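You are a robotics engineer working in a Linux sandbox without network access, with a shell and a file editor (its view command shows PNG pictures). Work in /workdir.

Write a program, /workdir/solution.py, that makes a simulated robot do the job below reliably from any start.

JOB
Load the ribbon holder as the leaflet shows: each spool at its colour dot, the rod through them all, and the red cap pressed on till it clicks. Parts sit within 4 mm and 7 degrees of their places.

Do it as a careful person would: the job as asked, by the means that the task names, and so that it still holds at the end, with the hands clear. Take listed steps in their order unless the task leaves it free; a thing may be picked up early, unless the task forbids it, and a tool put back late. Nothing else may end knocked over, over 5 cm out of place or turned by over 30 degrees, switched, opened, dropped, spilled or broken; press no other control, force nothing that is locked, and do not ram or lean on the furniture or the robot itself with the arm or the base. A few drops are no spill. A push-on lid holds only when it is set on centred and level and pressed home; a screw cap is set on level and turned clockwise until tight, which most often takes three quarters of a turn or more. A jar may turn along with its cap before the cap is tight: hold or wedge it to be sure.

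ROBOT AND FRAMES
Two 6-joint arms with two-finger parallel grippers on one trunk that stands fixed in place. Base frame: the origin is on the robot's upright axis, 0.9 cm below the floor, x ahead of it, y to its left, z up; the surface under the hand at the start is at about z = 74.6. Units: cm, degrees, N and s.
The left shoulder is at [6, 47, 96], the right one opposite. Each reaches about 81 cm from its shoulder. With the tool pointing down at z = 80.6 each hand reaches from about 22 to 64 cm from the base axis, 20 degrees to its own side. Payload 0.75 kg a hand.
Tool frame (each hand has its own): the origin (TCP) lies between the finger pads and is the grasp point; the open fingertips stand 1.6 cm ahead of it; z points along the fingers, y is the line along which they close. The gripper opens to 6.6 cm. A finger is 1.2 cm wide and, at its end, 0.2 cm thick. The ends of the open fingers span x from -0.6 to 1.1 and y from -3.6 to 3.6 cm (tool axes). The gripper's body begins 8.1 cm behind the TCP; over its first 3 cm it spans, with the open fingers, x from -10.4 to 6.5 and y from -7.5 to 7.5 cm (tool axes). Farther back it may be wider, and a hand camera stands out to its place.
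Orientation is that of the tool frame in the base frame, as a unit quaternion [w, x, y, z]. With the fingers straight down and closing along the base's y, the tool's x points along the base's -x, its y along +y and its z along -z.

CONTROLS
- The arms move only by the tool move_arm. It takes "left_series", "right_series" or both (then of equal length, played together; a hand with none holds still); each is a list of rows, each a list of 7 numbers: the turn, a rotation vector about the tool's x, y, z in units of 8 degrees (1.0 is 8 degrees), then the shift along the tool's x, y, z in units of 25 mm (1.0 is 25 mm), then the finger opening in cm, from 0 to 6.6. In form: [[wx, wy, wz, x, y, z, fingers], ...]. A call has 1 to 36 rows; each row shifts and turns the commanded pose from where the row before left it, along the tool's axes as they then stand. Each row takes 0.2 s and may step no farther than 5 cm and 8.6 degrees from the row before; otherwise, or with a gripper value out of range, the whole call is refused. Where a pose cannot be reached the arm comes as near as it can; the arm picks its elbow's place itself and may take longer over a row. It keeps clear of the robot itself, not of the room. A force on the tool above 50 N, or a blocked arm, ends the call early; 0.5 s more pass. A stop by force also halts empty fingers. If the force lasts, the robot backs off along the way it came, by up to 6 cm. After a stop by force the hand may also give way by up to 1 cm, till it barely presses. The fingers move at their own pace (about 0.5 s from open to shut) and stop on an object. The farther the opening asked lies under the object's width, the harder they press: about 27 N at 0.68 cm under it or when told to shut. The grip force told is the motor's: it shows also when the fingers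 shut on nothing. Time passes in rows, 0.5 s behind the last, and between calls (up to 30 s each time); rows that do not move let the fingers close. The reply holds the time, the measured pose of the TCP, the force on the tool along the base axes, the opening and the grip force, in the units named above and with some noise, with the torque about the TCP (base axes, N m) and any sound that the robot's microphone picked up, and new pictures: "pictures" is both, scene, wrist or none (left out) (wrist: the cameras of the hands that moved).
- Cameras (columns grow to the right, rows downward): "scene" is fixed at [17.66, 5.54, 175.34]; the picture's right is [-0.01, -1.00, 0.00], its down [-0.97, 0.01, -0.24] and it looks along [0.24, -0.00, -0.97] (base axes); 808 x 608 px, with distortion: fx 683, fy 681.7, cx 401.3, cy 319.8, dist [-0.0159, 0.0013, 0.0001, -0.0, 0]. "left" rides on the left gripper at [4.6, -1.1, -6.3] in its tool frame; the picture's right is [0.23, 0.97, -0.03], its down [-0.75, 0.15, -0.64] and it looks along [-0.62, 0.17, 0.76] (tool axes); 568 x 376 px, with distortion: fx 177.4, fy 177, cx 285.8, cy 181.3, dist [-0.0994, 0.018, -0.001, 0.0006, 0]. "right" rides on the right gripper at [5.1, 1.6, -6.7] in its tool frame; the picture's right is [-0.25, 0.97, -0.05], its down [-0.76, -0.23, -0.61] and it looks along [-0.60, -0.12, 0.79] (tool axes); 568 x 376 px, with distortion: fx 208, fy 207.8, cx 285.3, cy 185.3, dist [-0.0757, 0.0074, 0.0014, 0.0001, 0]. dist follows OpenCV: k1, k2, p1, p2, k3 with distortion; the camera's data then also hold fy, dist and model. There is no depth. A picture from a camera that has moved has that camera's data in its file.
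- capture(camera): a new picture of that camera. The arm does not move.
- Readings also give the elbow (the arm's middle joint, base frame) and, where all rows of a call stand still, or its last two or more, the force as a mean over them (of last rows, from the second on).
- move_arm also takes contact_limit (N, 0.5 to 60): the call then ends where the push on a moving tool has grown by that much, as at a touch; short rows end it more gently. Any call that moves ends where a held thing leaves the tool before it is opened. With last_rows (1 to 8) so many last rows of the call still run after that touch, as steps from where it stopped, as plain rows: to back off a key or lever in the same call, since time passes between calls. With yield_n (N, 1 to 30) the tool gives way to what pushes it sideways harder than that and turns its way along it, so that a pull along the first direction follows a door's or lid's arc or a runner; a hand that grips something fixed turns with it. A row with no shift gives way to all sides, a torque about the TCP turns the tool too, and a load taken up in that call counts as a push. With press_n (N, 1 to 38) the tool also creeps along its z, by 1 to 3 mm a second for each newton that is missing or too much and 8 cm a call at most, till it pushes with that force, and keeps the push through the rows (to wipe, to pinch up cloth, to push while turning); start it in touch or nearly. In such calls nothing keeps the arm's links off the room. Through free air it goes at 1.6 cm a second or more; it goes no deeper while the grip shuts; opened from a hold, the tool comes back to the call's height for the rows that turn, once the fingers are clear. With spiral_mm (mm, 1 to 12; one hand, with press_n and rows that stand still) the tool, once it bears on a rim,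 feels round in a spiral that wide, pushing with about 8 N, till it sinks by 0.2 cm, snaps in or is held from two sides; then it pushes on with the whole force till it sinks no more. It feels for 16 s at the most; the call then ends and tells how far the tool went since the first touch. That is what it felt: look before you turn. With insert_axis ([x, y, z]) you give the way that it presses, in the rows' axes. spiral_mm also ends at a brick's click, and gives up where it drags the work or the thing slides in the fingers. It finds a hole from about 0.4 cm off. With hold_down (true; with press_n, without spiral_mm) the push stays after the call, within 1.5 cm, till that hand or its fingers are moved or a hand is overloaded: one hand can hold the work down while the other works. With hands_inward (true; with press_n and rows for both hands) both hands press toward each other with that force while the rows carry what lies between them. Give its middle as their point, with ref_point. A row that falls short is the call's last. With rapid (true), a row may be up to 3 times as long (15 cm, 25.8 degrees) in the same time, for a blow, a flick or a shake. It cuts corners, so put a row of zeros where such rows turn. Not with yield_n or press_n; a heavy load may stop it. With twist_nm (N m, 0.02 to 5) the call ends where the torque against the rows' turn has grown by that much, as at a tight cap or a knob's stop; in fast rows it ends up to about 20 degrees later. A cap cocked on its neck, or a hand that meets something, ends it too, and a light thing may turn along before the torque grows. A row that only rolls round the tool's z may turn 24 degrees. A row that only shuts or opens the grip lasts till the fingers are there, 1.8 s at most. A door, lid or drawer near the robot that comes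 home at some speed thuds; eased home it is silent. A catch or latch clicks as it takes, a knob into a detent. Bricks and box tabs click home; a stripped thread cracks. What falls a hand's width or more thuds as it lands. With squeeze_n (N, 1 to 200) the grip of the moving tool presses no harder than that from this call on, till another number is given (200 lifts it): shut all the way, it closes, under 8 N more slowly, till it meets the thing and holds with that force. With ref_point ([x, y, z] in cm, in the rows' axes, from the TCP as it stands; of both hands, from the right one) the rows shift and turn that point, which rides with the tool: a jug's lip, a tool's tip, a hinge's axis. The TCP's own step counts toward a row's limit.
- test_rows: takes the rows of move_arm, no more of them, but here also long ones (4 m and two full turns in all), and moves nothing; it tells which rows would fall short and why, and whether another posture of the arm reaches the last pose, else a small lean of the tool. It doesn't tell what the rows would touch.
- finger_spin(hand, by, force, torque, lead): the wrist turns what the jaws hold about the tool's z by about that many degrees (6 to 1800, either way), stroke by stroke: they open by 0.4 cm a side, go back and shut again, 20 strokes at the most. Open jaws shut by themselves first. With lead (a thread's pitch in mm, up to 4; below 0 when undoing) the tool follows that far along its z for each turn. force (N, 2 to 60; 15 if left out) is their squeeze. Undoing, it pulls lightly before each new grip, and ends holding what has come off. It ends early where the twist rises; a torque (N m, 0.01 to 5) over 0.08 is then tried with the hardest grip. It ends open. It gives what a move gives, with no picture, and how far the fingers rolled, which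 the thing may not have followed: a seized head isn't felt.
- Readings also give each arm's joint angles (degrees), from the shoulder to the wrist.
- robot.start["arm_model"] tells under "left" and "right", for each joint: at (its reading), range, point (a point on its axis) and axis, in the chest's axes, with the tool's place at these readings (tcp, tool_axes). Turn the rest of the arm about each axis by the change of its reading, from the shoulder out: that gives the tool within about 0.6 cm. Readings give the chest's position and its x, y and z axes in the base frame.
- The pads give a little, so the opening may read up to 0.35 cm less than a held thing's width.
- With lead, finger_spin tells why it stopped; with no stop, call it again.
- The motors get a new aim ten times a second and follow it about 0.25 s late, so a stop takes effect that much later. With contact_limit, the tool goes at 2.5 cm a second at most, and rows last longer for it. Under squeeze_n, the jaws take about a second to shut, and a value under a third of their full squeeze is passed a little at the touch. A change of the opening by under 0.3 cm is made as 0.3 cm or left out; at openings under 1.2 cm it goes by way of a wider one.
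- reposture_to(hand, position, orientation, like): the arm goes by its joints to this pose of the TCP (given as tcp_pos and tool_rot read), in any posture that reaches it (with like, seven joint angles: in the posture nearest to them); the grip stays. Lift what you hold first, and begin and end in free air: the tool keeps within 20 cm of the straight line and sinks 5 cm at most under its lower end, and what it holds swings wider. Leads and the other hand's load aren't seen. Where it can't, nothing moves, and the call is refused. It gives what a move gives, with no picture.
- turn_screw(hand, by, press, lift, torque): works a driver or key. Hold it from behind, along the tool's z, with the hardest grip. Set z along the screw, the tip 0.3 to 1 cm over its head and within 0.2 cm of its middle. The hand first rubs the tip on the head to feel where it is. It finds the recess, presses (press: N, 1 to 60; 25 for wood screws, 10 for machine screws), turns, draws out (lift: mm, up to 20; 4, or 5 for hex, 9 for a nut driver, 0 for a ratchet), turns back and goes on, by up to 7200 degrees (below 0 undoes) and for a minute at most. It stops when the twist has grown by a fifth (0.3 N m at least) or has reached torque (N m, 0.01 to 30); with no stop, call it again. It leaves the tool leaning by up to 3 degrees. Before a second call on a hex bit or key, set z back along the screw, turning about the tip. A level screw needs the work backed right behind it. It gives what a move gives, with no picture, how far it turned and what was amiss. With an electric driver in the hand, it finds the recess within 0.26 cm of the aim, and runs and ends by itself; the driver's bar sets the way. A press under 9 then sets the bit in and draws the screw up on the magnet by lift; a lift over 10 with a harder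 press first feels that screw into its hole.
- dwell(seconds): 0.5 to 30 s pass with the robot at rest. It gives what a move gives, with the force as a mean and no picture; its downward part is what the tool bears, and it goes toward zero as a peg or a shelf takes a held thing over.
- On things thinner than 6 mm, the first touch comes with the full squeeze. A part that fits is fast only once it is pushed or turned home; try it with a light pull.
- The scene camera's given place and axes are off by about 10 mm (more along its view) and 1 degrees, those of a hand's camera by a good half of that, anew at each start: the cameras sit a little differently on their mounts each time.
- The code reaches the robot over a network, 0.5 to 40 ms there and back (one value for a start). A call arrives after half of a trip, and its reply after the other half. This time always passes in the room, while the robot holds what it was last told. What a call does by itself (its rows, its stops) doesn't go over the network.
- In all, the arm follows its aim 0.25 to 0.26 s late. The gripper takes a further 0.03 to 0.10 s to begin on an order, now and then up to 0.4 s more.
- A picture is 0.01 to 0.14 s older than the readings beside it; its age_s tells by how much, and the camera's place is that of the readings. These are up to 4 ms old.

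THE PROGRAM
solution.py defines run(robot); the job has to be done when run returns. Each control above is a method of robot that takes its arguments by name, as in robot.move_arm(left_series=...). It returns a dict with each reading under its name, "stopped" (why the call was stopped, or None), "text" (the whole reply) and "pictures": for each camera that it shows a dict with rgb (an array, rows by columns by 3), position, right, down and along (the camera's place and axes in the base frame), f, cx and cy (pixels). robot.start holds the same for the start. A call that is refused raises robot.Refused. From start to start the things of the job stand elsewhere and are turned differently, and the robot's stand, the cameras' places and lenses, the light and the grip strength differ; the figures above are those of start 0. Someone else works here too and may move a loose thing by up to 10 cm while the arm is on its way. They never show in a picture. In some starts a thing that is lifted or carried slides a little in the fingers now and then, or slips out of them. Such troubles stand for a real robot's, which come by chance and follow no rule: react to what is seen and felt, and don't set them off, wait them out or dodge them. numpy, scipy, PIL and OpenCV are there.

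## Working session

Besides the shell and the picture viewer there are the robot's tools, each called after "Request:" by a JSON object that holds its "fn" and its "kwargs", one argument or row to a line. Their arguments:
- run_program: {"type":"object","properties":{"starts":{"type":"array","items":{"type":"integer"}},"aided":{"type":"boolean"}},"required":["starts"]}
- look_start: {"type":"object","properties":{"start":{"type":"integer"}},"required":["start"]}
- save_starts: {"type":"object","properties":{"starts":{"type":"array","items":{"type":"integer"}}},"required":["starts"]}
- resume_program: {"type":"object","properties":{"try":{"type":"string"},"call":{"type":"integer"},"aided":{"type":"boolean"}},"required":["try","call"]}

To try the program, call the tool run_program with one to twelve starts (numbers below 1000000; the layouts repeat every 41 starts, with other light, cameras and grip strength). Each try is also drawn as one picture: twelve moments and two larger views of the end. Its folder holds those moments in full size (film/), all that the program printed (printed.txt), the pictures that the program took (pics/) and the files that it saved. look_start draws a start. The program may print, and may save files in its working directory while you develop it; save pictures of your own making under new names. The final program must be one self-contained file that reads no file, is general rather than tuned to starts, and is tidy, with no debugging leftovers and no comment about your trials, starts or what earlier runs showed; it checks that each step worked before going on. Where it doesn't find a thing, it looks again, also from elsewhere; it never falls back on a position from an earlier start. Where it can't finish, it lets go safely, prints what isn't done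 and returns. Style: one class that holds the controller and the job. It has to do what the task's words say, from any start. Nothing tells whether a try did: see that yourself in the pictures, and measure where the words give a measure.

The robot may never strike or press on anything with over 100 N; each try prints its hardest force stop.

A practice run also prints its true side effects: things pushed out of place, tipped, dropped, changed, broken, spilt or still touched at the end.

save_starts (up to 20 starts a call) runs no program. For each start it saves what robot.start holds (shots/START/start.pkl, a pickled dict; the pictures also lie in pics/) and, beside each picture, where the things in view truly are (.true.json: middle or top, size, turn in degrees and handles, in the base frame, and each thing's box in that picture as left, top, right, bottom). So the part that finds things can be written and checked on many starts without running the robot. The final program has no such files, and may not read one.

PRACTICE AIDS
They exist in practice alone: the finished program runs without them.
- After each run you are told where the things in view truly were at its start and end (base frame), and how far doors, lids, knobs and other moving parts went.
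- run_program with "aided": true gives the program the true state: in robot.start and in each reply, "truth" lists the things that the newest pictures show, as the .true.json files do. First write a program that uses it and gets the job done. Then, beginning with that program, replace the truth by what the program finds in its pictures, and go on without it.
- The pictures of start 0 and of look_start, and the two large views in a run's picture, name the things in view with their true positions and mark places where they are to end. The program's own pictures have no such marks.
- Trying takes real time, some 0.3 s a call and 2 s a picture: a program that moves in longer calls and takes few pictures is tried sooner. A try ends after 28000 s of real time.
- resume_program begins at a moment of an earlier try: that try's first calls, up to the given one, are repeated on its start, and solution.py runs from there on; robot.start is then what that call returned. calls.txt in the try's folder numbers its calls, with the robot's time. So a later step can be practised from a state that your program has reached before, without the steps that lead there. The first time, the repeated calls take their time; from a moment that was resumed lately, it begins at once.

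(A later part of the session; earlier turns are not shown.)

View /workdir/tmp/m0.png

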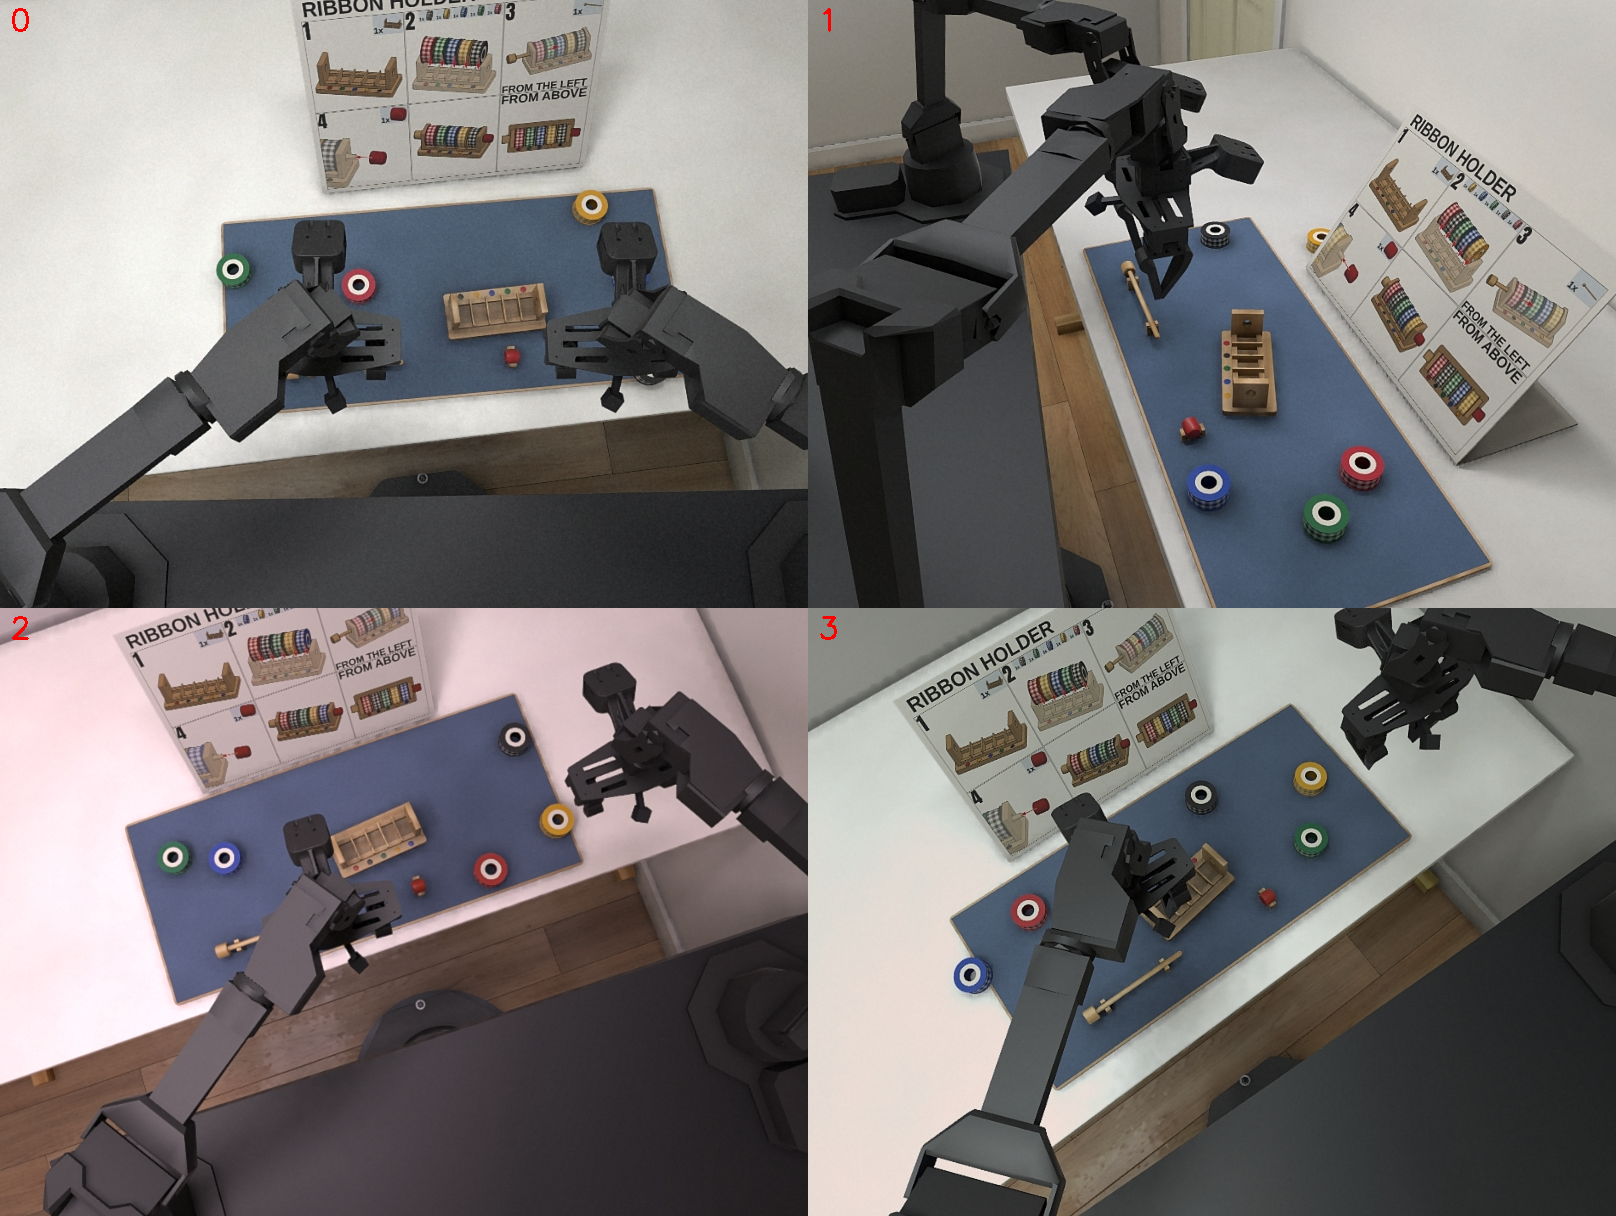

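View /workdir/tmp/m1.png

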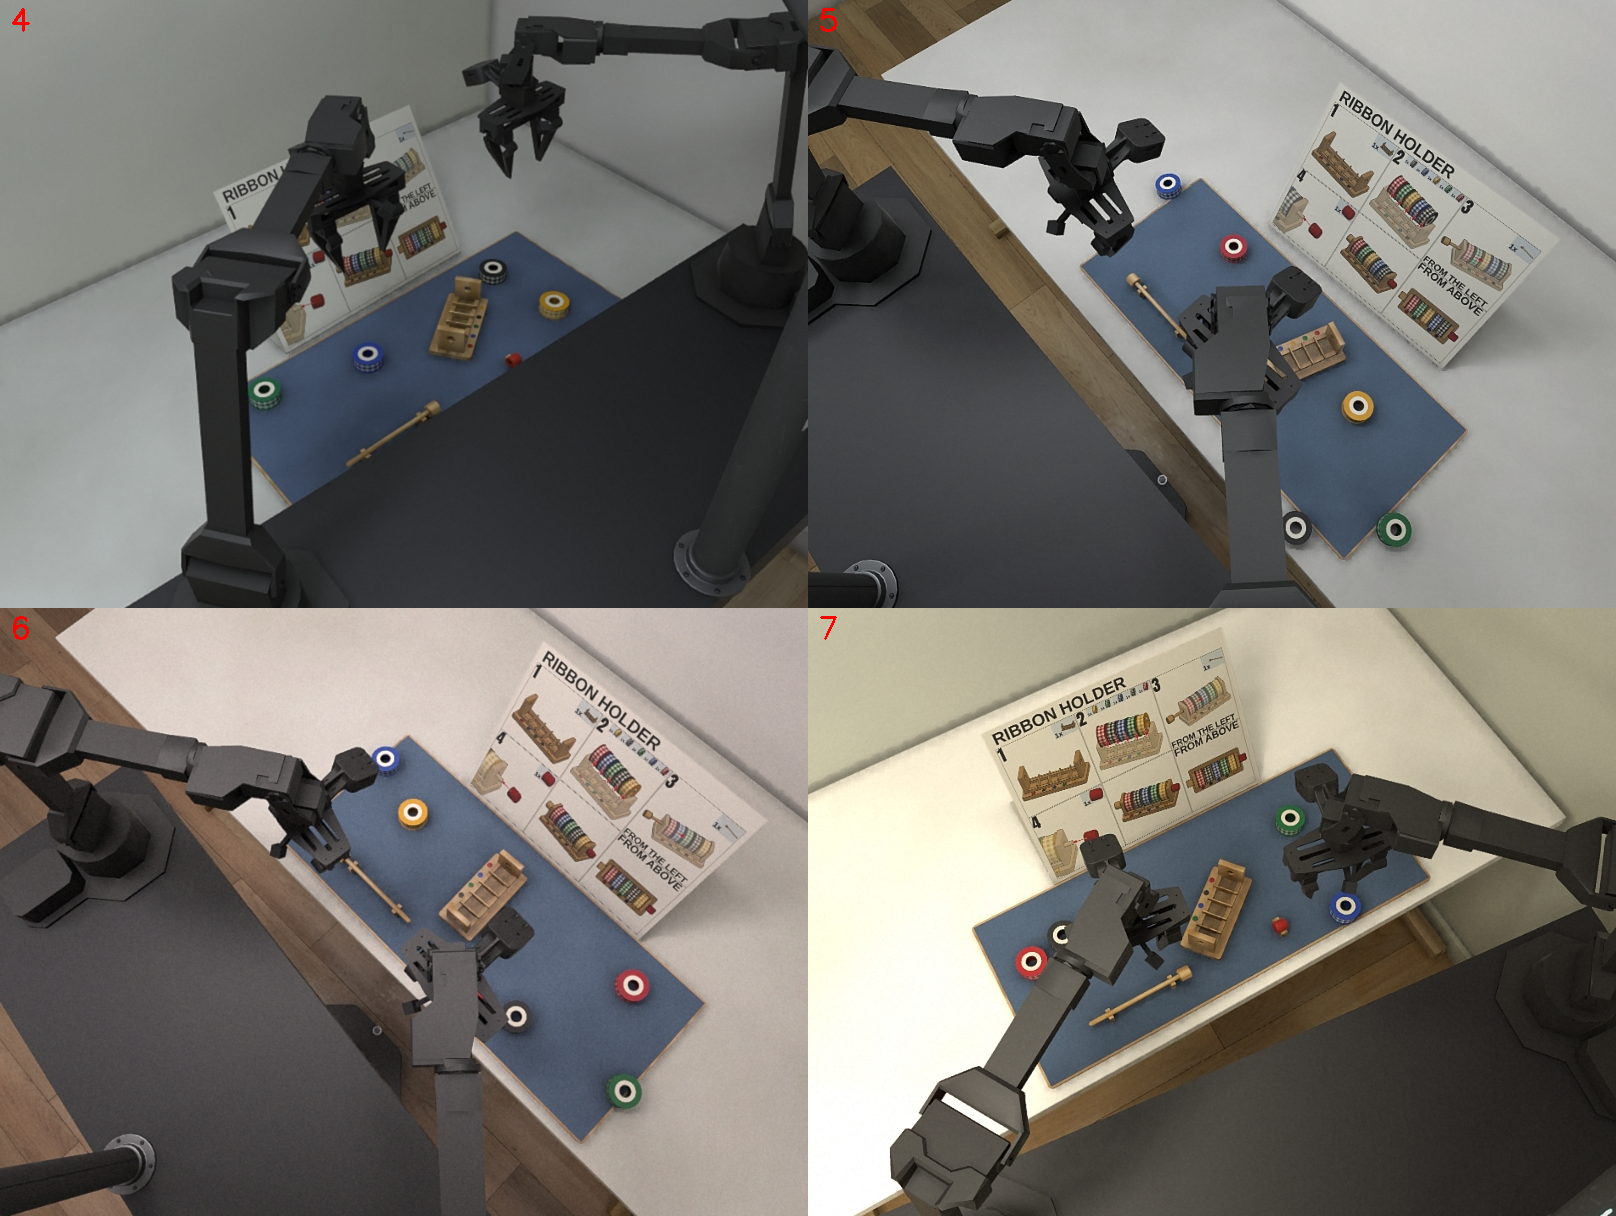

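View /workdir/tmp/m2.png

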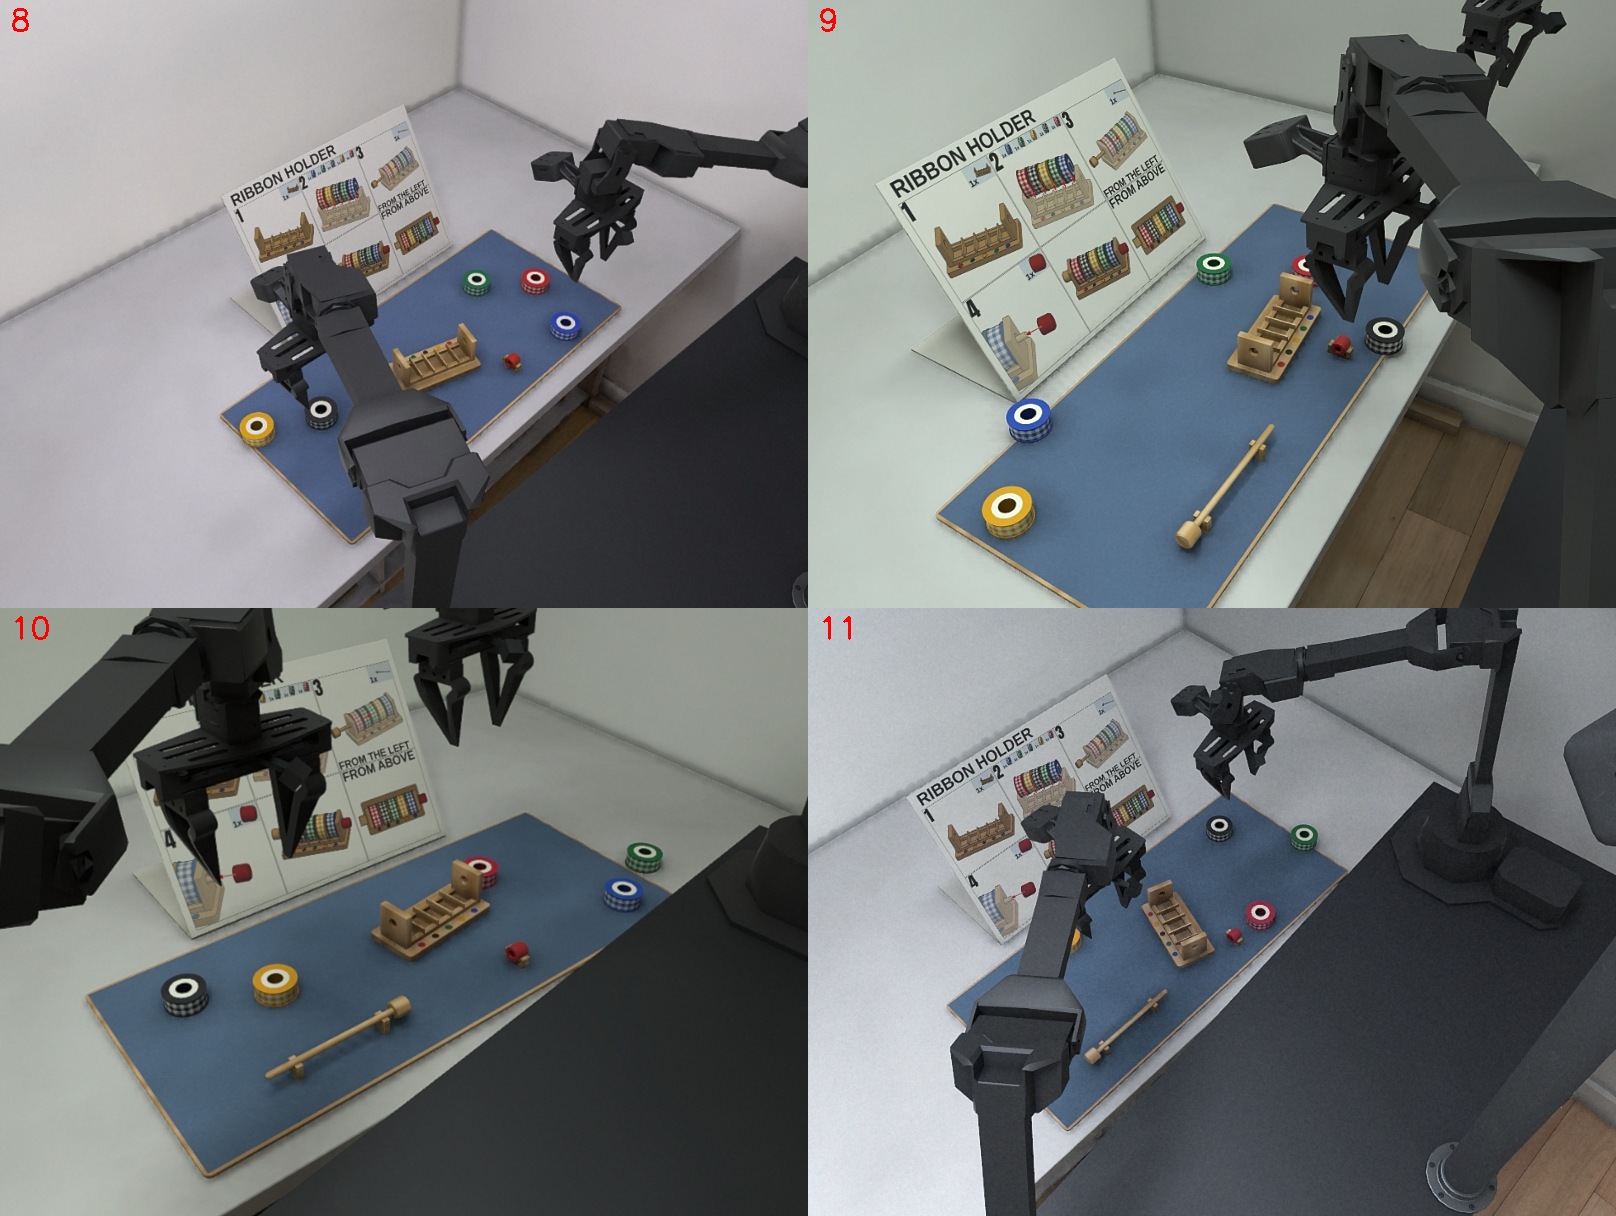

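View /workdir/tmp/m4.png

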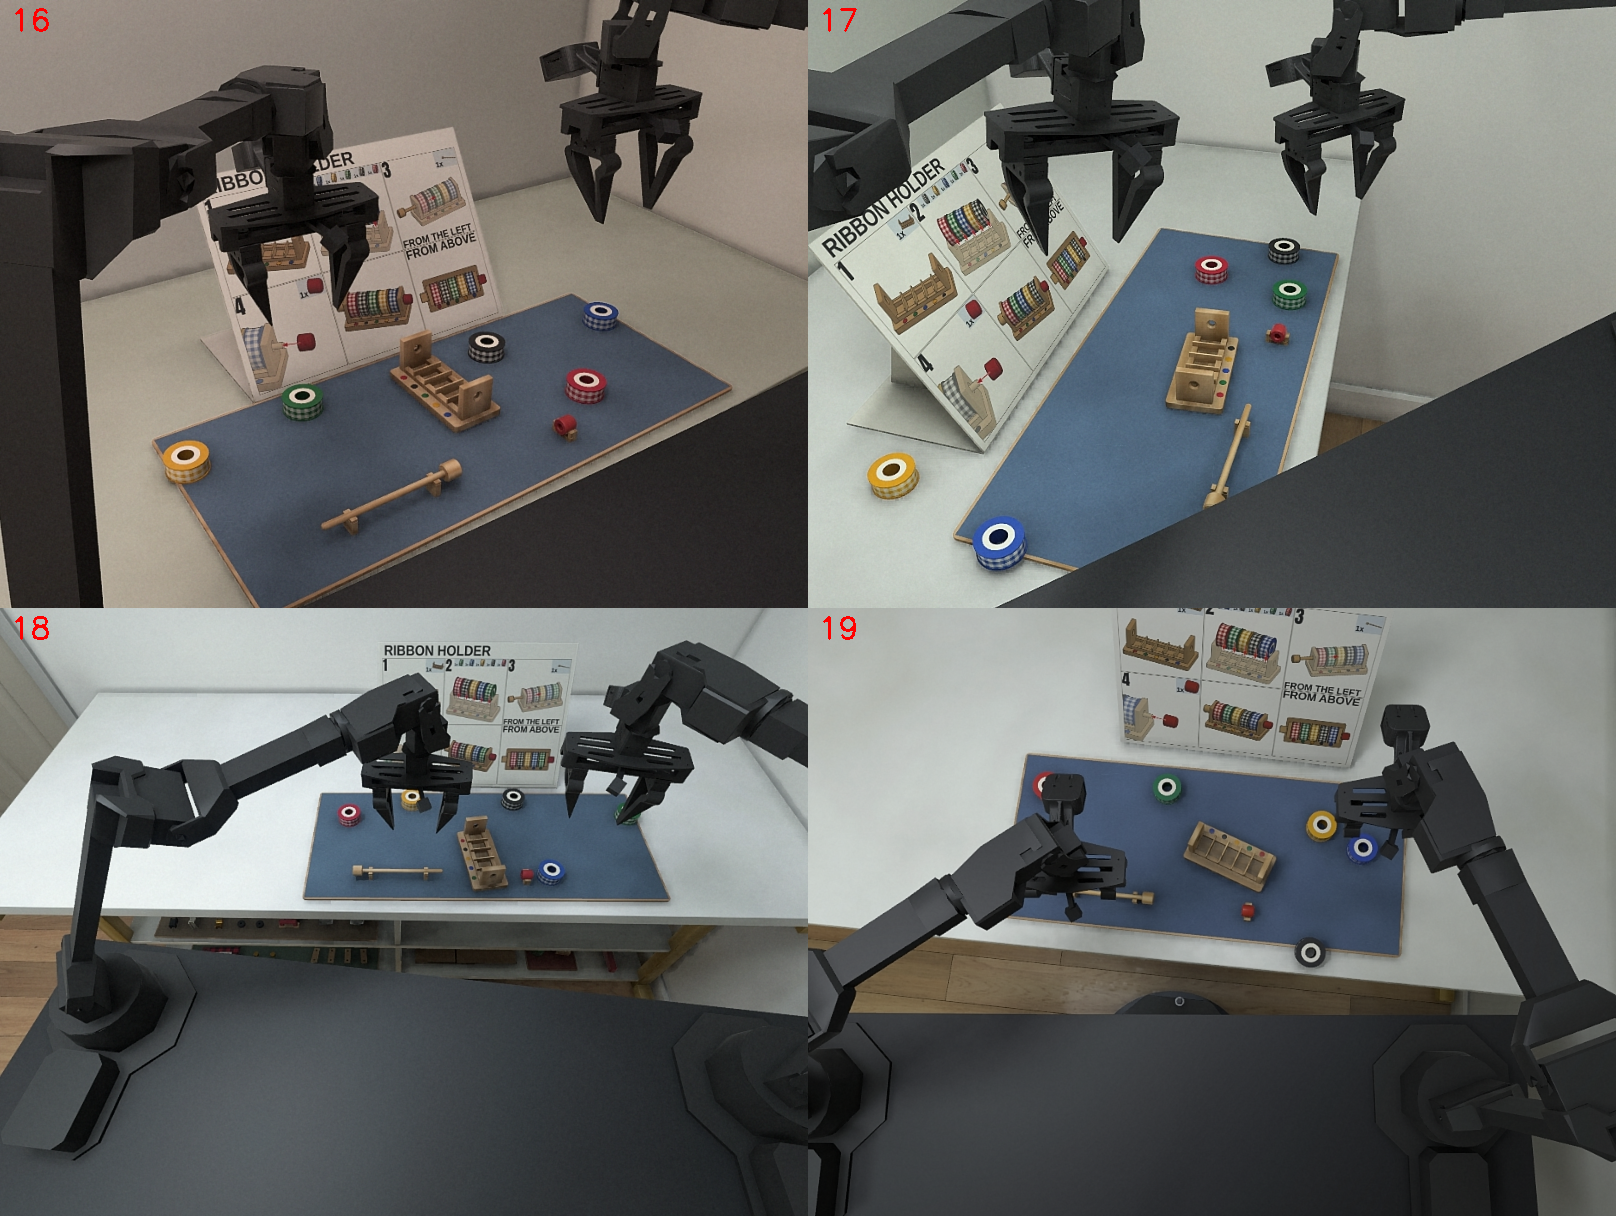

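```bash
cd /workdir; cat > tmp/z.py <<'E'
import cv2,numpy as np,pickle
def im(s): return pickle.load(open(f'shots/{s}/start.pkl','rb'))['pictures']['scene']['rgb'][:,:,::-1].copy()
a=im(9)
H=cv2.getPerspectiveTransform(np.float32([[67,181],[308,58],[398,240],[209,400]]),np.float32([[0,0],[1200,0],[1200,850],[0,850]]))
A=cv2.warpPerspective(a,H,(1200,850),flags=cv2.INTER_CUBIC)
cv2.imwrite('tmp/leaf.png',A)
def z(a,x,y,w,h,k): return cv2.resize(a[y:y+h,x:x+w],None,fx=k,fy=k,interpolation=cv2.INTER_CUBIC)
cv2.imwrite('tmp/hold.png',np.vstack([np.hstack([z(a,405,260,160,130,5),z(im(16),380,325,160,130,5)]),np.hstack([z(im(17),340,295,160,130,5),z(im(10),375,240,160,130,5)])]))
E
python3 tmp/z.py
```

```text
(no output)
```

View /workdir/tmp/leaf.png

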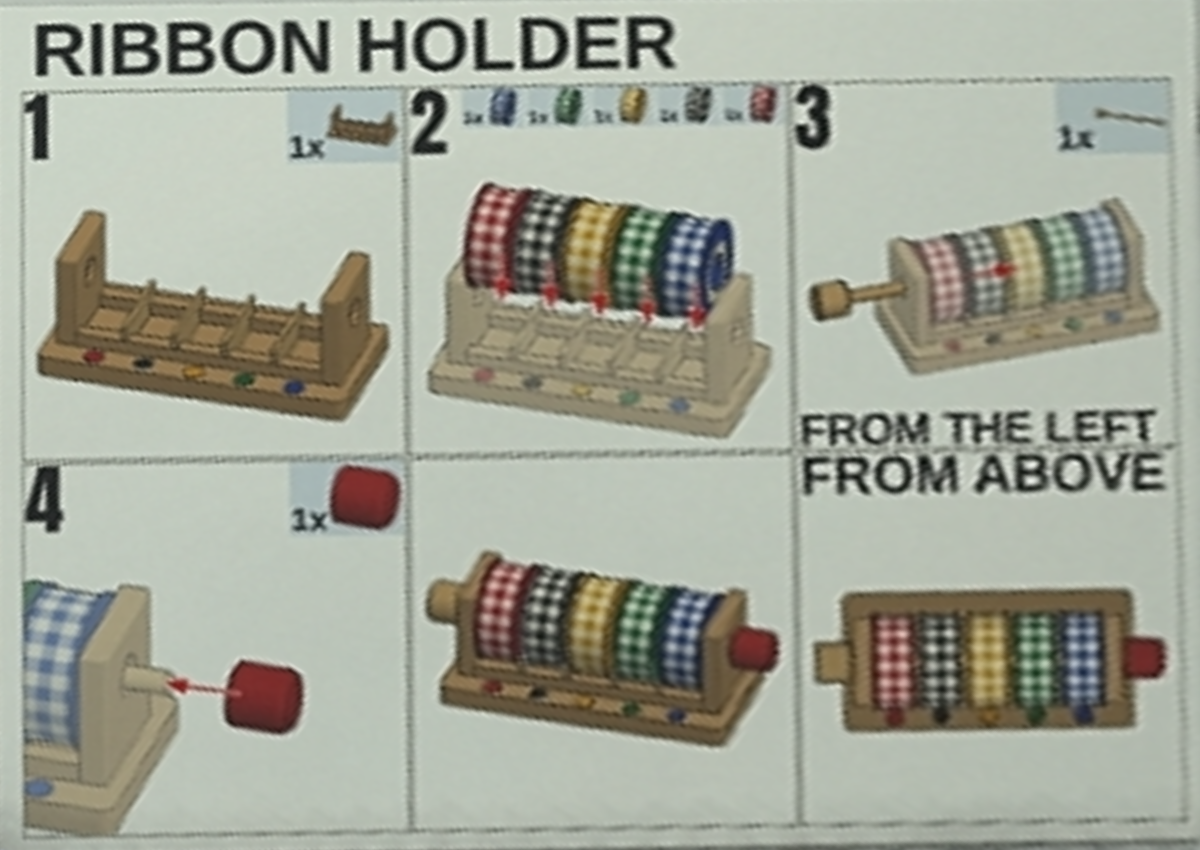

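View /workdir/tmp/hold.png

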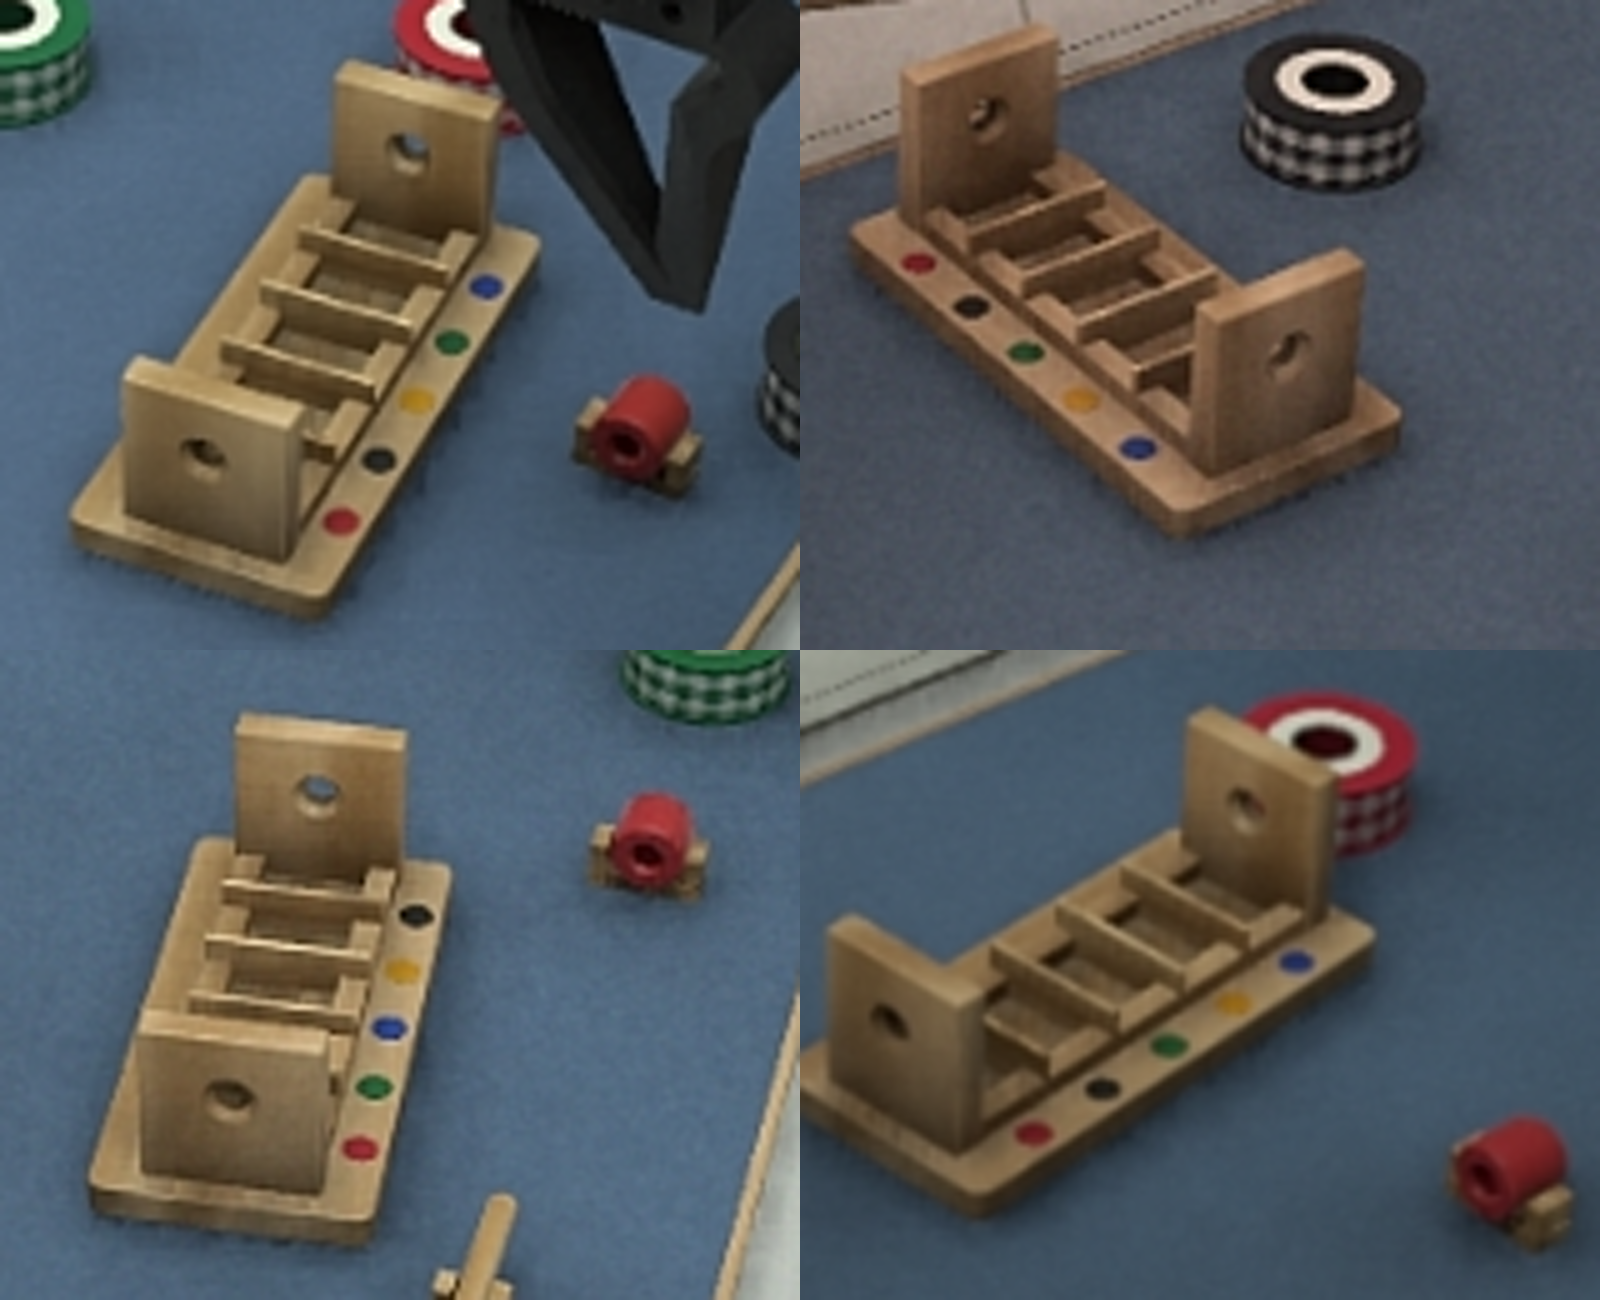

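Request:
{"fn": "save_starts", "kwargs": {
  "starts": [20,21,22,23,24,25,26,27,28,29,30,31,32,33,34,35,36,37,38,39]
}}

```text
shots/20: start.pkl, pics/000_scene.true.json, pics/000_right.true.json, pics/000_left.true.json
shots/21: start.pkl, pics/000_scene.true.json, pics/000_right.true.json, pics/000_left.true.json
shots/22: start.pkl, pics/000_scene.true.json, pics/000_right.true.json, pics/000_left.true.json
shots/23: start.pkl, pics/000_scene.true.json, pics/000_right.true.json, pics/000_left.true.json
shots/24: start.pkl, pics/000_scene.true.json, pics/000_right.true.json, pics/000_left.true.json
shots/25: start.pkl, pics/000_scene.true.json, pics/000_right.true.json, pics/000_left.true.json
shots/26: start.pkl, pics/000_scene.true.json, pics/000_right.true.json, pics/000_left.true.json
shots/27: start.pkl, pics/000_scene.true.json, pics/000_right.true.json, pics/000_left.true.json
shots/28: start.pkl, pics/000_scene.true.json, pics/000_right.true.json, pics/000_left.true.json
shots/29: start.pkl, pics/000_scene.true.json, pics/000_right.true.json, pics/000_left.true.json
shots/30: start.pkl, pics/000_scene.true.json, pics/000_right.true.json, pics/000_left.true.json
shots/31: start.pkl, pics/000_scene.true.json, pics/000_right.true.json, pics/000_left.true.json
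shots/32: start.pkl, pics/000_scene.true.json, pics/000_right.true.json, pics/000_left.true.json
shots/33: start.pkl, pics/000_scene.true.json, pics/000_right.true.json, pics/000_left.true.json
shots/34: start.pkl, pics/000_scene.true.json, pics/000_right.true.json, pics/000_left.true.json
shots/35: start.pkl, pics/000_scene.true.json, pics/000_right.true.json, pics/000_left.true.json
shots/36: start.pkl, pics/000_scene.true.json, pics/000_right.true.json, pics/000_left.true.json
shots/37: start.pkl, pics/000_scene.true.json, pics/000_right.true.json, pics/000_left.true.json
shots/38: start.pkl, pics/000_scene.true.json, pics/000_right.true.json, pics/000_left.true.json
shots/39: start.pkl, pics/000_scene.true.json, pics/000_right.true.json, pics/000_left.true.json
```

```bash
cd /workdir; cat > tmp/tab.py <<'E'
import pickle,cv2,numpy as np,json,sys
from scipy.spatial.transform import Rotation as Ro
np.set_printoptions(precision=2,suppress=True,linewidth=200)
P=[];A=[];F=[]
for s in range(40):
    d=pickle.load(open(f'shots/{s}/start.pkl','rb'))
    T={}
    for cam in ('scene','left','right'):
        for t in json.load(open(f'shots/{s}/pics/000_{cam}.true.json'))['things']: T[t['name']]=t
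    def g(n):
        t=T.get(n); return '   -   ' if t is None else '%4.0f %4.0f y%4.0f'%(t['centre'][0],t['centre'][1],t['yaw'])
    zb=T['blue project board']['foot_top_z'][0]
    print(s,'H',g('ribbon holder'),'R',g('ribbon rod'),'C',g('rod end cap'),'B',g('blue project board'),'z',zb,'L',np.round(d['left_tcp_pos']),'R',np.round(d['right_tcp_pos']),[t['tilt'] for n,t in T.items() if 'spool' in n and t['tilt']],[n for n in T if 'ribbon' not in n and n not in('leaflet','rod end cap','blue project board')])
    for h in('left','right'):
        q=d[h+'_tool_rot'];R=Ro.from_quat(q[1:]+q[:1]).as_matrix();c=d['pictures'][h]
        P.append(R.T@(c['position']-d[h+'_tcp_pos']));A.append(np.r_[R.T@c['along'],R.T@c['right']]);F.append([c['f'],c['dist'][0]])
for X in(P,A,F): print(np.min(X,0),np.mean(X,0),np.max(X,0))
E
python3 tmp/tab.py
```

```text
0 H   44   -7 y  96 R   36   15 y   4 C   37  -10 y   4 B   47   -1 y -86 z 74.6 L [ 32.  15. 103.] R [ 32. -15. 102.] [] []
1 H   46   -9 y-106 R   35    8 y   4 C   36  -17 y   4 B   46   -8 y -86 z 80.2 L [ 34.  11. 103.] R [ 33. -13. 105.] [] []
2 H   51   -1 y -84 R   41   20 y   1 C   41   -5 y   1 B   52    3 y -89 z 75.0 L [ 35.   7. 101.] R [ 41. -30. 102.] [] []
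3 H   49   -2 y 101 R   40   12 y   3 C   41  -13 y   3 B   52   -4 y -87 z 68.4 L [41.  8. 93.] R [ 41. -27. 100.] [9] []
4 H   38  -10 y -53 R   25   14 y-178 C   25  -11 y   2 B   36   -3 y -88 z 71.4 L [ 33.  12. 104.] R [ 36. -21. 103.] [] []
5 H   50  -13 y 161 R   38   10 y  -1 C   38  -15 y 179 B   48   -7 y -91 z 69.9 L [ 33.  13. 102.] R [ 32. -15. 100.] [7, 7, 7] []
6 H   51   -2 y-173 R   37   11 y   5 C   38  -15 y   5 B   48   -6 y -85 z 80.8 L [ 32.  16. 103.] R [ 32. -14. 103.] [] []
7 H   43   -4 y 135 R   34   14 y-174 C   36  -12 y   6 B   46   -2 y -84 z 77.6 L [ 33.  14. 105.] R [ 32. -16. 104.] [] []
8 H   46    8 y  77 R   36   22 y   4 C   37   -3 y   4 B   48    6 y -86 z 76.5 L [ 38.  36. 102.] R [ 28.  -5. 107.] [] []
9 H   52   -9 y -84 R   44   16 y   0 C   43  -11 y   0 B   54   -2 y -90 z 69.7 L [34.  8. 97.] R [ 34. -24. 104.] [] []
10 H   42  -24 y -89 R   34   -1 y 173 C   30  -26 y  -7 B   41  -19 y -97 z 72.3 L [ 35.   6. 101.] R [ 36. -22. 104.] [] []
11 H   38  -12 y 158 R   31    7 y  -4 C   29  -17 y  -4 B   40  -10 y -94 z 69.7 L [35.  5. 97.] R [ 38. -28.  95.] [] []
12 H   38   10 y  93 R   29   23 y-176 C   31   -3 y   4 B   41    6 y -86 z 72.6 L [ 46.  35. 103.] R [ 35.  -5. 100.] [] []
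13 H   47   -1 y -84 R   35   17 y-179 C   35   -8 y   1 B   45    0 y -89 z 79.9 L [ 26.  12. 110.] R [ 37. -19. 102.] [] []
14 H   49  -10 y -97 R   38   10 y-177 C   39  -16 y   3 B   50   -7 y -87 z 76.9 L [33. 11. 99.] R [ 38. -18.  99.] [] []
15 H   36  -17 y-121 R   28    3 y 175 C   25  -22 y  -6 B   37  -15 y -95 z 72.0 L [ 29.   3. 106.] R [ 38. -43.  98.] [] []
16 H   46   -6 y-178 R   31   11 y-178 C   32  -14 y   2 B   42   -5 y -88 z 74.4 L [ 38.  18. 100.] R [ 26. -12. 108.] [] []
17 H   45   -3 y -41 R   29    2 y  43 C   46  -16 y  43 B   48   -3 y -47 z 71.5 L [ 32.  15. 106.] R [ 38. -16.  98.] [] []
18 H   46   -9 y-165 R   40    8 y   6 C   42  -18 y   6 B   52   -8 y -84 z 79.3 L [ 35.   5. 101.] R [ 36. -22. 106.] [] []
19 H   45  -15 y  64 R   38    6 y 174 C   35  -18 y 174 B   46  -11 y -96 z 74.9 L [35.  6. 97.] R [ 42. -35. 101.] [11] []
20 H   49   -5 y   1 R   36   21 y 174 C   33   -4 y  -6 B   45    3 y -96 z 78.1 L [ 32.  14. 104.] R [ 32. -14. 105.] [] []
21 H   41    3 y-143 R   29   16 y  -3 C   27  -10 y  -3 B   38   -2 y -93 z 74.3 L [ 33.  12. 101.] R [ 33. -12. 105.] [] []
22 H   46   -6 y -87 R   37   17 y  -1 C   36   -8 y  -1 B   47   -0 y -91 z 71.8 L [ 37.  19. 101.] R [ 33. -11.  98.] [] []
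23 H   50    0 y-102 R   37   11 y-178 C   38  -13 y   2 B   48   -5 y -88 z 73.3 L [ 31.  17. 104.] R [ 31. -16. 107.] [] []
24 H   35    5 y-115 R   24   21 y  -1 C   24   -3 y  -1 B   34    5 y -91 z 69.0 L [44. 38. 95.] R [28. -5. 91.] [] []
25 H   50   -8 y  12 R   35    9 y   6 C   38  -16 y   6 B   47   -7 y -84 z 73.8 L [ 32.  15. 103.] R [ 31. -16. 108.] [] []
26 H   41  -12 y  21 R   27    5 y-173 C   30  -20 y   7 B   40  -10 y -83 z 70.3 L [ 28.   7. 104.] R [ 32. -16. 102.] [] []
27 H   46    2 y -91 R   36   25 y  -5 C   33    0 y  -5 B   44    8 y -95 z 75.5 L [ 30.  19. 110.] R [ 27.  -9. 105.] [] []
28 H   39   -4 y-178 R   33   13 y 175 C   30  -13 y  -5 B   42   -6 y -95 z 73.8 L [ 30.  18. 107.] R [ 34. -10. 101.] [] []
29 H   48    9 y   8 R   33   19 y-174 C   35   -6 y   6 B   45    4 y -84 z 74.3 L [ 32.  15. 101.] R [ 33. -13. 105.] [] []
30 H   50    5 y -69 R   34   15 y   2 C   34  -10 y   2 B   45   -1 y -88 z 73.7 L [ 33.  30. 106.] R [ 34.  -7. 100.] [] []
31 H   47   -2 y 100 R   39   20 y   0 C   38   -6 y   0 B   49    3 y -90 z 78.8 L [ 36.  27. 105.] R [ 34. -10. 104.] [] []
32 H   43    0 y  73 R   34   15 y   3 C   35   -9 y   3 B   45   -1 y -87 z 69.6 L [39. 24. 95.] R [ 33. -11. 101.] [] []
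33 H   38  -10 y -89 R   28   10 y  -1 C   27  -15 y  -1 B   38   -7 y -91 z 69.8 L [ 33.  13. 100.] R [ 40. -20.  98.] [11, 7] []
34 H   44   -6 y   1 R   40   11 y  -5 C   37  -15 y  -5 B   48   -8 y -95 z 77.9 L [ 35.   4. 100.] R [ 32. -27. 112.] [] []
35 H   45   -9 y  11 R   32   14 y 174 C   28  -11 y  -6 B   40   -4 y -96 z 73.8 L [ 37.  20. 100.] R [34. -8. 96.] [] []
36 H   51    3 y-178 R   38   20 y   4 C   39   -6 y   4 B   49    3 y -86 z 77.0 L [32. 14. 99.] R [ 34.  -9. 104.] [] []
37 H   46    4 y 176 R   29   22 y   7 C   31   -3 y   6 B   40    6 y -83 z 69.7 L [37. 19. 95.] R [ 34.  -8. 100.] [] []
38 H   42  -11 y-118 R   34   12 y  -2 C   32  -13 y  -2 B   43   -6 y -92 z 70.4 L [34.  9. 99.] R [ 36. -21. 101.] [] []
39 H   45    4 y -74 R   35   14 y   0 C   34  -12 y   0 B   45   -3 y -90 z 68.7 L [42. 25. 94.] R [ 38. -16.  96.] [] []
[ 4.33 -2.13 -6.9 ] [ 4.98 -0.02 -6.52] [ 5.71  1.98 -6.2 ]
[-0.66 -0.22  0.75 -0.36  0.93 -0.12] [-0.58 -0.    0.8   0.01  0.96  0.01] [-0.49  0.23  0.85  0.36  0.99  0.1 ]
[153.7   -0.12] [191.41  -0.08] [268.1   -0.04]
```

```bash
cd /workdir; cat > solution.py <<'E'
import numpy as np, pickle, os
from scipy.spatial.transform import Rotation as Ro
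np.set_printoptions(precision=2,suppress=True,linewidth=200)
DOWN=np.diag([-1.,1,-1])
def rz(a): return Ro.from_euler('z',a,degrees=True).as_matrix()
def ry(a): return Ro.from_euler('y',a,degrees=True).as_matrix()
def rx(a): return Ro.from_euler('x',a,degrees=True).as_matrix()
def tool(head,lean): return rz(head)@ry(-lean)@DOWN
class X:
    def __init__(s,r):
        s.r=r; s.last=r.start; s.log=[('start',r.start)]
        s.cmd={h:s.pose(h) for h in('left','right')}; s.g={'left':6.6,'right':6.6}
    def pose(s,h):
        q=s.last[h+'_tool_rot']; return np.array(s.last[h+'_tcp_pos']),Ro.from_quat(list(q[1:])+[q[0]]).as_matrix()
    def go(s,h,p,R,g=None,pic=None,tag='',still=2):
        if g is not None: s.g[h]=g
        p0,R0=s.cmd[h]; w=Ro.from_matrix(R0.T@R).as_rotvec()
        n=int(max(1,np.ceil(np.linalg.norm(p-p0)/3),np.ceil(np.degrees(np.linalg.norm(w))/7)))
        rows=[];Rc=R0
        for i in range(n):
            rows.append(list(np.degrees(w)/n/8)+list(Rc.T@(p-p0)/n/2.5)+[s.g[h]]); Rc=Rc@Ro.from_rotvec(w/n).as_matrix()
        rows+=[[0]*6+[s.g[h]]]*still
        kw={h+'_series':[[float(x) for x in r] for r in rows]}
        if pic: kw['pictures']=pic
        s.last=s.r.move_arm(**kw); s.cmd[h]=(np.array(p,float),R); s.log.append((tag,s.last))
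        pm,Rm=s.pose(h)
        print(tag,h,'t',s.last['time_s'],'err',pm-p,np.degrees(Ro.from_matrix(Rm@R.T).as_rotvec()),'F',s.last[h+'_wrist_force'],s.last['stopped'])
def run(robot):
    x=X(robot); print(os.getcwd(),[a for a in dir(robot) if a[0]!='_'])
    T={t['name']:t for t in robot.start['truth']}
    H=np.array(T['ribbon holder']['centre'])
    x.go('left',np.array([30,30,100.]),tool(0,0),pic='wrist',tag='lpark')
    print(x.last['text']); print(x.last.keys())
    for g in (4,2,0,6.6): x.go('left',np.array([30,30,100.]),tool(0,0),g=g,pic='wrist',tag='fing',still=4)
    for d,hd,ln in [((-4,0,14),0,10),((-4,0,7),0,10),((-8,0,4),0,25),((-3,-6,6),45,10),((0,-6,6),90,10),((0,-12,3),90,30),((0,-2,7),90,40),((0,0,12),60,-20),((-2,-2,7),30,-25),((-10,-6,3),90,10),((-10,-3,2),45,0),((-10,0,2),0,0)]:
        x.go('right',H+d,tool(hd,ln),pic='both',tag='view')
    p=H+(0,-8,10);R=tool(90,30)
    x.go('right',p,R,tag='base')
    for ax in range(3):
        for k in (1,2,3,4,5,4,3,2,1,0):
            x.go('right',p+np.eye(3)[ax]*0.15*k,R,tag='small%d_%d'%(ax,k),still=0)
    x.last=robot.dwell(seconds=2); print(x.pose('right')[0]-p)
    x.go('right',np.array([30,-30,100.]),tool(0,0),pic='both',tag='rpark')
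    for d,hd,ln in [((-4,4,10),0,10),((-3,6,6),-45,15),((0,6,6),-90,20),((0,12,3),-90,30),((0,2,7),-90,40),((-9,28,5),-90,20),((-11,22,6),0,0),((-10,4,2),-90,25)]:
        x.go('left',H+d,tool(hd,ln),pic='both',tag='view')
    r=robot.capture(camera='left'); print(r.keys(), r['text'])
    r=robot.test_rows(left_series=[[0,0,0,-20,0,0,3]]); print(r)
    pickle.dump(x.log,open('log.pkl','wb'))
E
```

```text
(no output)
```

Request:
{"fn": "run_program", "kwargs": {
  "starts": [22],
  "aided": true
}}

```text
start 22: the program ran to its end; ended at 89 s after 60 calls; force stops 0; side effects: none; picture: runs/003_start22/film.png
truly, at the start (base frame, cm): ribbon holder middle [46.4, -6.0, 75.4], turned -87.0 degrees; red ribbon spool middle [40.8, -32.6, 73.4], turned -168.0 degrees; blue ribbon spool middle [51.6, 27.1, 73.4], turned 57.0 degrees; green ribbon spool middle [59.7, -24.9, 73.4], turned -58.0 degrees; black ribbon spool middle [35.7, -16.0, 73.4], turned -171.0 degrees; yellow ribbon spool middle [54.8, 12.9, 73.4], turned 137.0 degrees; ribbon rod middle [36.9, 16.8, 74.5], turned -1.0 degrees; rod end cap middle [36.0, -8.4, 74.0], turned -1.0 degrees; blue project board middle [47.0, -0.3, 73.1], turned -91.0 degrees
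truly, at the end (base frame, cm): ribbon holder middle [47.4, -7.4, 75.4], turned -91.0 degrees; red ribbon spool middle [40.8, -32.6, 73.4], turned -168.0 degrees; blue ribbon spool middle [51.6, 27.1, 73.4], turned 57.0 degrees; green ribbon spool middle [59.7, -24.8, 73.4], turned -58.0 degrees; black ribbon spool middle [35.7, -16.0, 73.4], turned -171.0 degrees; yellow ribbon spool middle [54.8, 12.9, 73.4], turned 137.0 degrees; ribbon rod middle [36.9, 16.8, 74.5], turned -1.0 degrees; rod end cap middle [36.1, -9.8, 73.7], turned 40.0 degrees; blue project board middle [47.0, -0.3, 73.1], turned -91.0 degrees; leaflet middle [76.5, 1.7, 85.0], turned -94.0 degrees
 [0.09 0.21 0.16] [ 0.35 -0.1  -0.08] F [-10.6, 16.7, -0.3] None
view left t 72.6 err [-0.22  0.02 -1.18] [1.06 0.52 0.18] F [9.9, -14.1, -3.8] None
view left t 74.9 err [-0.07 -0.02  0.04] [0.62 0.03 0.16] F [-11.2, 11.2, 1.0] None
view left t 76.5 err [-0.02  0.17 -0.97] [ 0.59  0.75 -0.03] F [10.2, -8.4, -5.2] None
view left t 78.2 err [ 0.12  0.25 -0.12] [ 0.64 -0.29 -0.33] F [-9.8, 10.1, 2.4] None
view left t 81.2 err [-0.06 -0.45 -0.31] [-0.03  0.33  0.02] F [6.2, -4.8, -3.6] None
view left t 85.0 err [0.11 0.16 0.12] [ 0.11 -0.34  0.  ] F [-2.5, 3.4, 0.9] None
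view left t 88.7 err [0.23 0.4  0.01] [ 0.5  -0.37  0.58] F [-5.7, 8.7, 2.6] None
dict_keys(['stopped', 'text', 'taken', 'truth', 'pictures']) taken
{'stopped': None, 'text': 'left hand would fall short: row 1 (row 1: joint 2 at its end (1 is at the shoulder); short by 37.3 cm and 0.0 degrees; no clear posture reaches the last pose from here)', 'left hand would fall short': 'row 1 (row 1: joint 2 at its end (1 is at the shoulder); short by 37.3 cm and 0.0 degrees; no clear posture reaches the last pose from here)', 'truth': [{'name': 'ribbon holder', 'centre': [47.4, -7.4, 75.4], 'size': [15.1, 7.5, 6.1], 'yaw': -91.0, 'tilt': 0, 'foot_top_z': [72.4, 78.5]}, {'name': 'red ribbon spool', 'centre': [40.8, -32.6, 73.4], 'size': [5.3, 5.3, 2.1], 'yaw': -168.0, 'tilt': 0, 'foot_top_z': [72.4, 74.5]}, {'name': 'blue ribbon spool', 'centre': [51.6, 27.1, 73.4], 'size': [5.3, 5.3, 2.1], 'yaw': 57.0, 'tilt': 0, 'foot_top_z': [72.4, 74.5]}, {'name': 'green ribbon spool', 'centre': [59.7, -24.8, 73.4], 'size': [5.3, 5.3, 2.1], 'yaw': -58.0, 'tilt': 0, 'foot_top_z': [72.4, 74.5]}, {'name': 'black ribbon spool', 'centre': [35.7, -16.0, 73.4], 'size': [5.3, 5.3, 2.1], 'yaw': -171.0, 'tilt': 0, 'foot_top_z': [72.4, 74.5]}, {'name': 'yellow ribbon spool', 'centre': [54.8, 12.9, 73.4], 'size': [5.3, 5.3, 2.1], 'yaw': 137.0, 'tilt': 0, 'foot_top_z': [72.4, 74.5]}, {'name': 'ribbon rod', 'centre': [36.9, 16.8, 74.5], 'size': [2.2, 2.2, 17.5], 'yaw': -1.0, 'tilt': 90, 'foot_top_z': [73.3, 75.8]}, {'name': 'rod end cap', 'centre': [36.1, -9.8, 73.7], 'size': [2.2, 2.2, 2.1], 'yaw': 40.0, 'tilt': 134, 'foot_top_z': [71.9, 75.4]}, {'name': 'blue project board', 'centre': [47.0, -0.3, 73.1], 'size': [70.7, 32.5, 2.7], 'yaw': -91.0, 'tilt': 0, 'foot_top_z': [71.8, 74.5]}, {'name': 'leaflet', 'centre':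 [76.5, 1.7, 85.0], 'size': [42.0, 19.3, 26.5], 'yaw': -94.0, 'tilt': 0, 'foot_top_z': [71.8, 98.3]}], 'pictures': {}}
```

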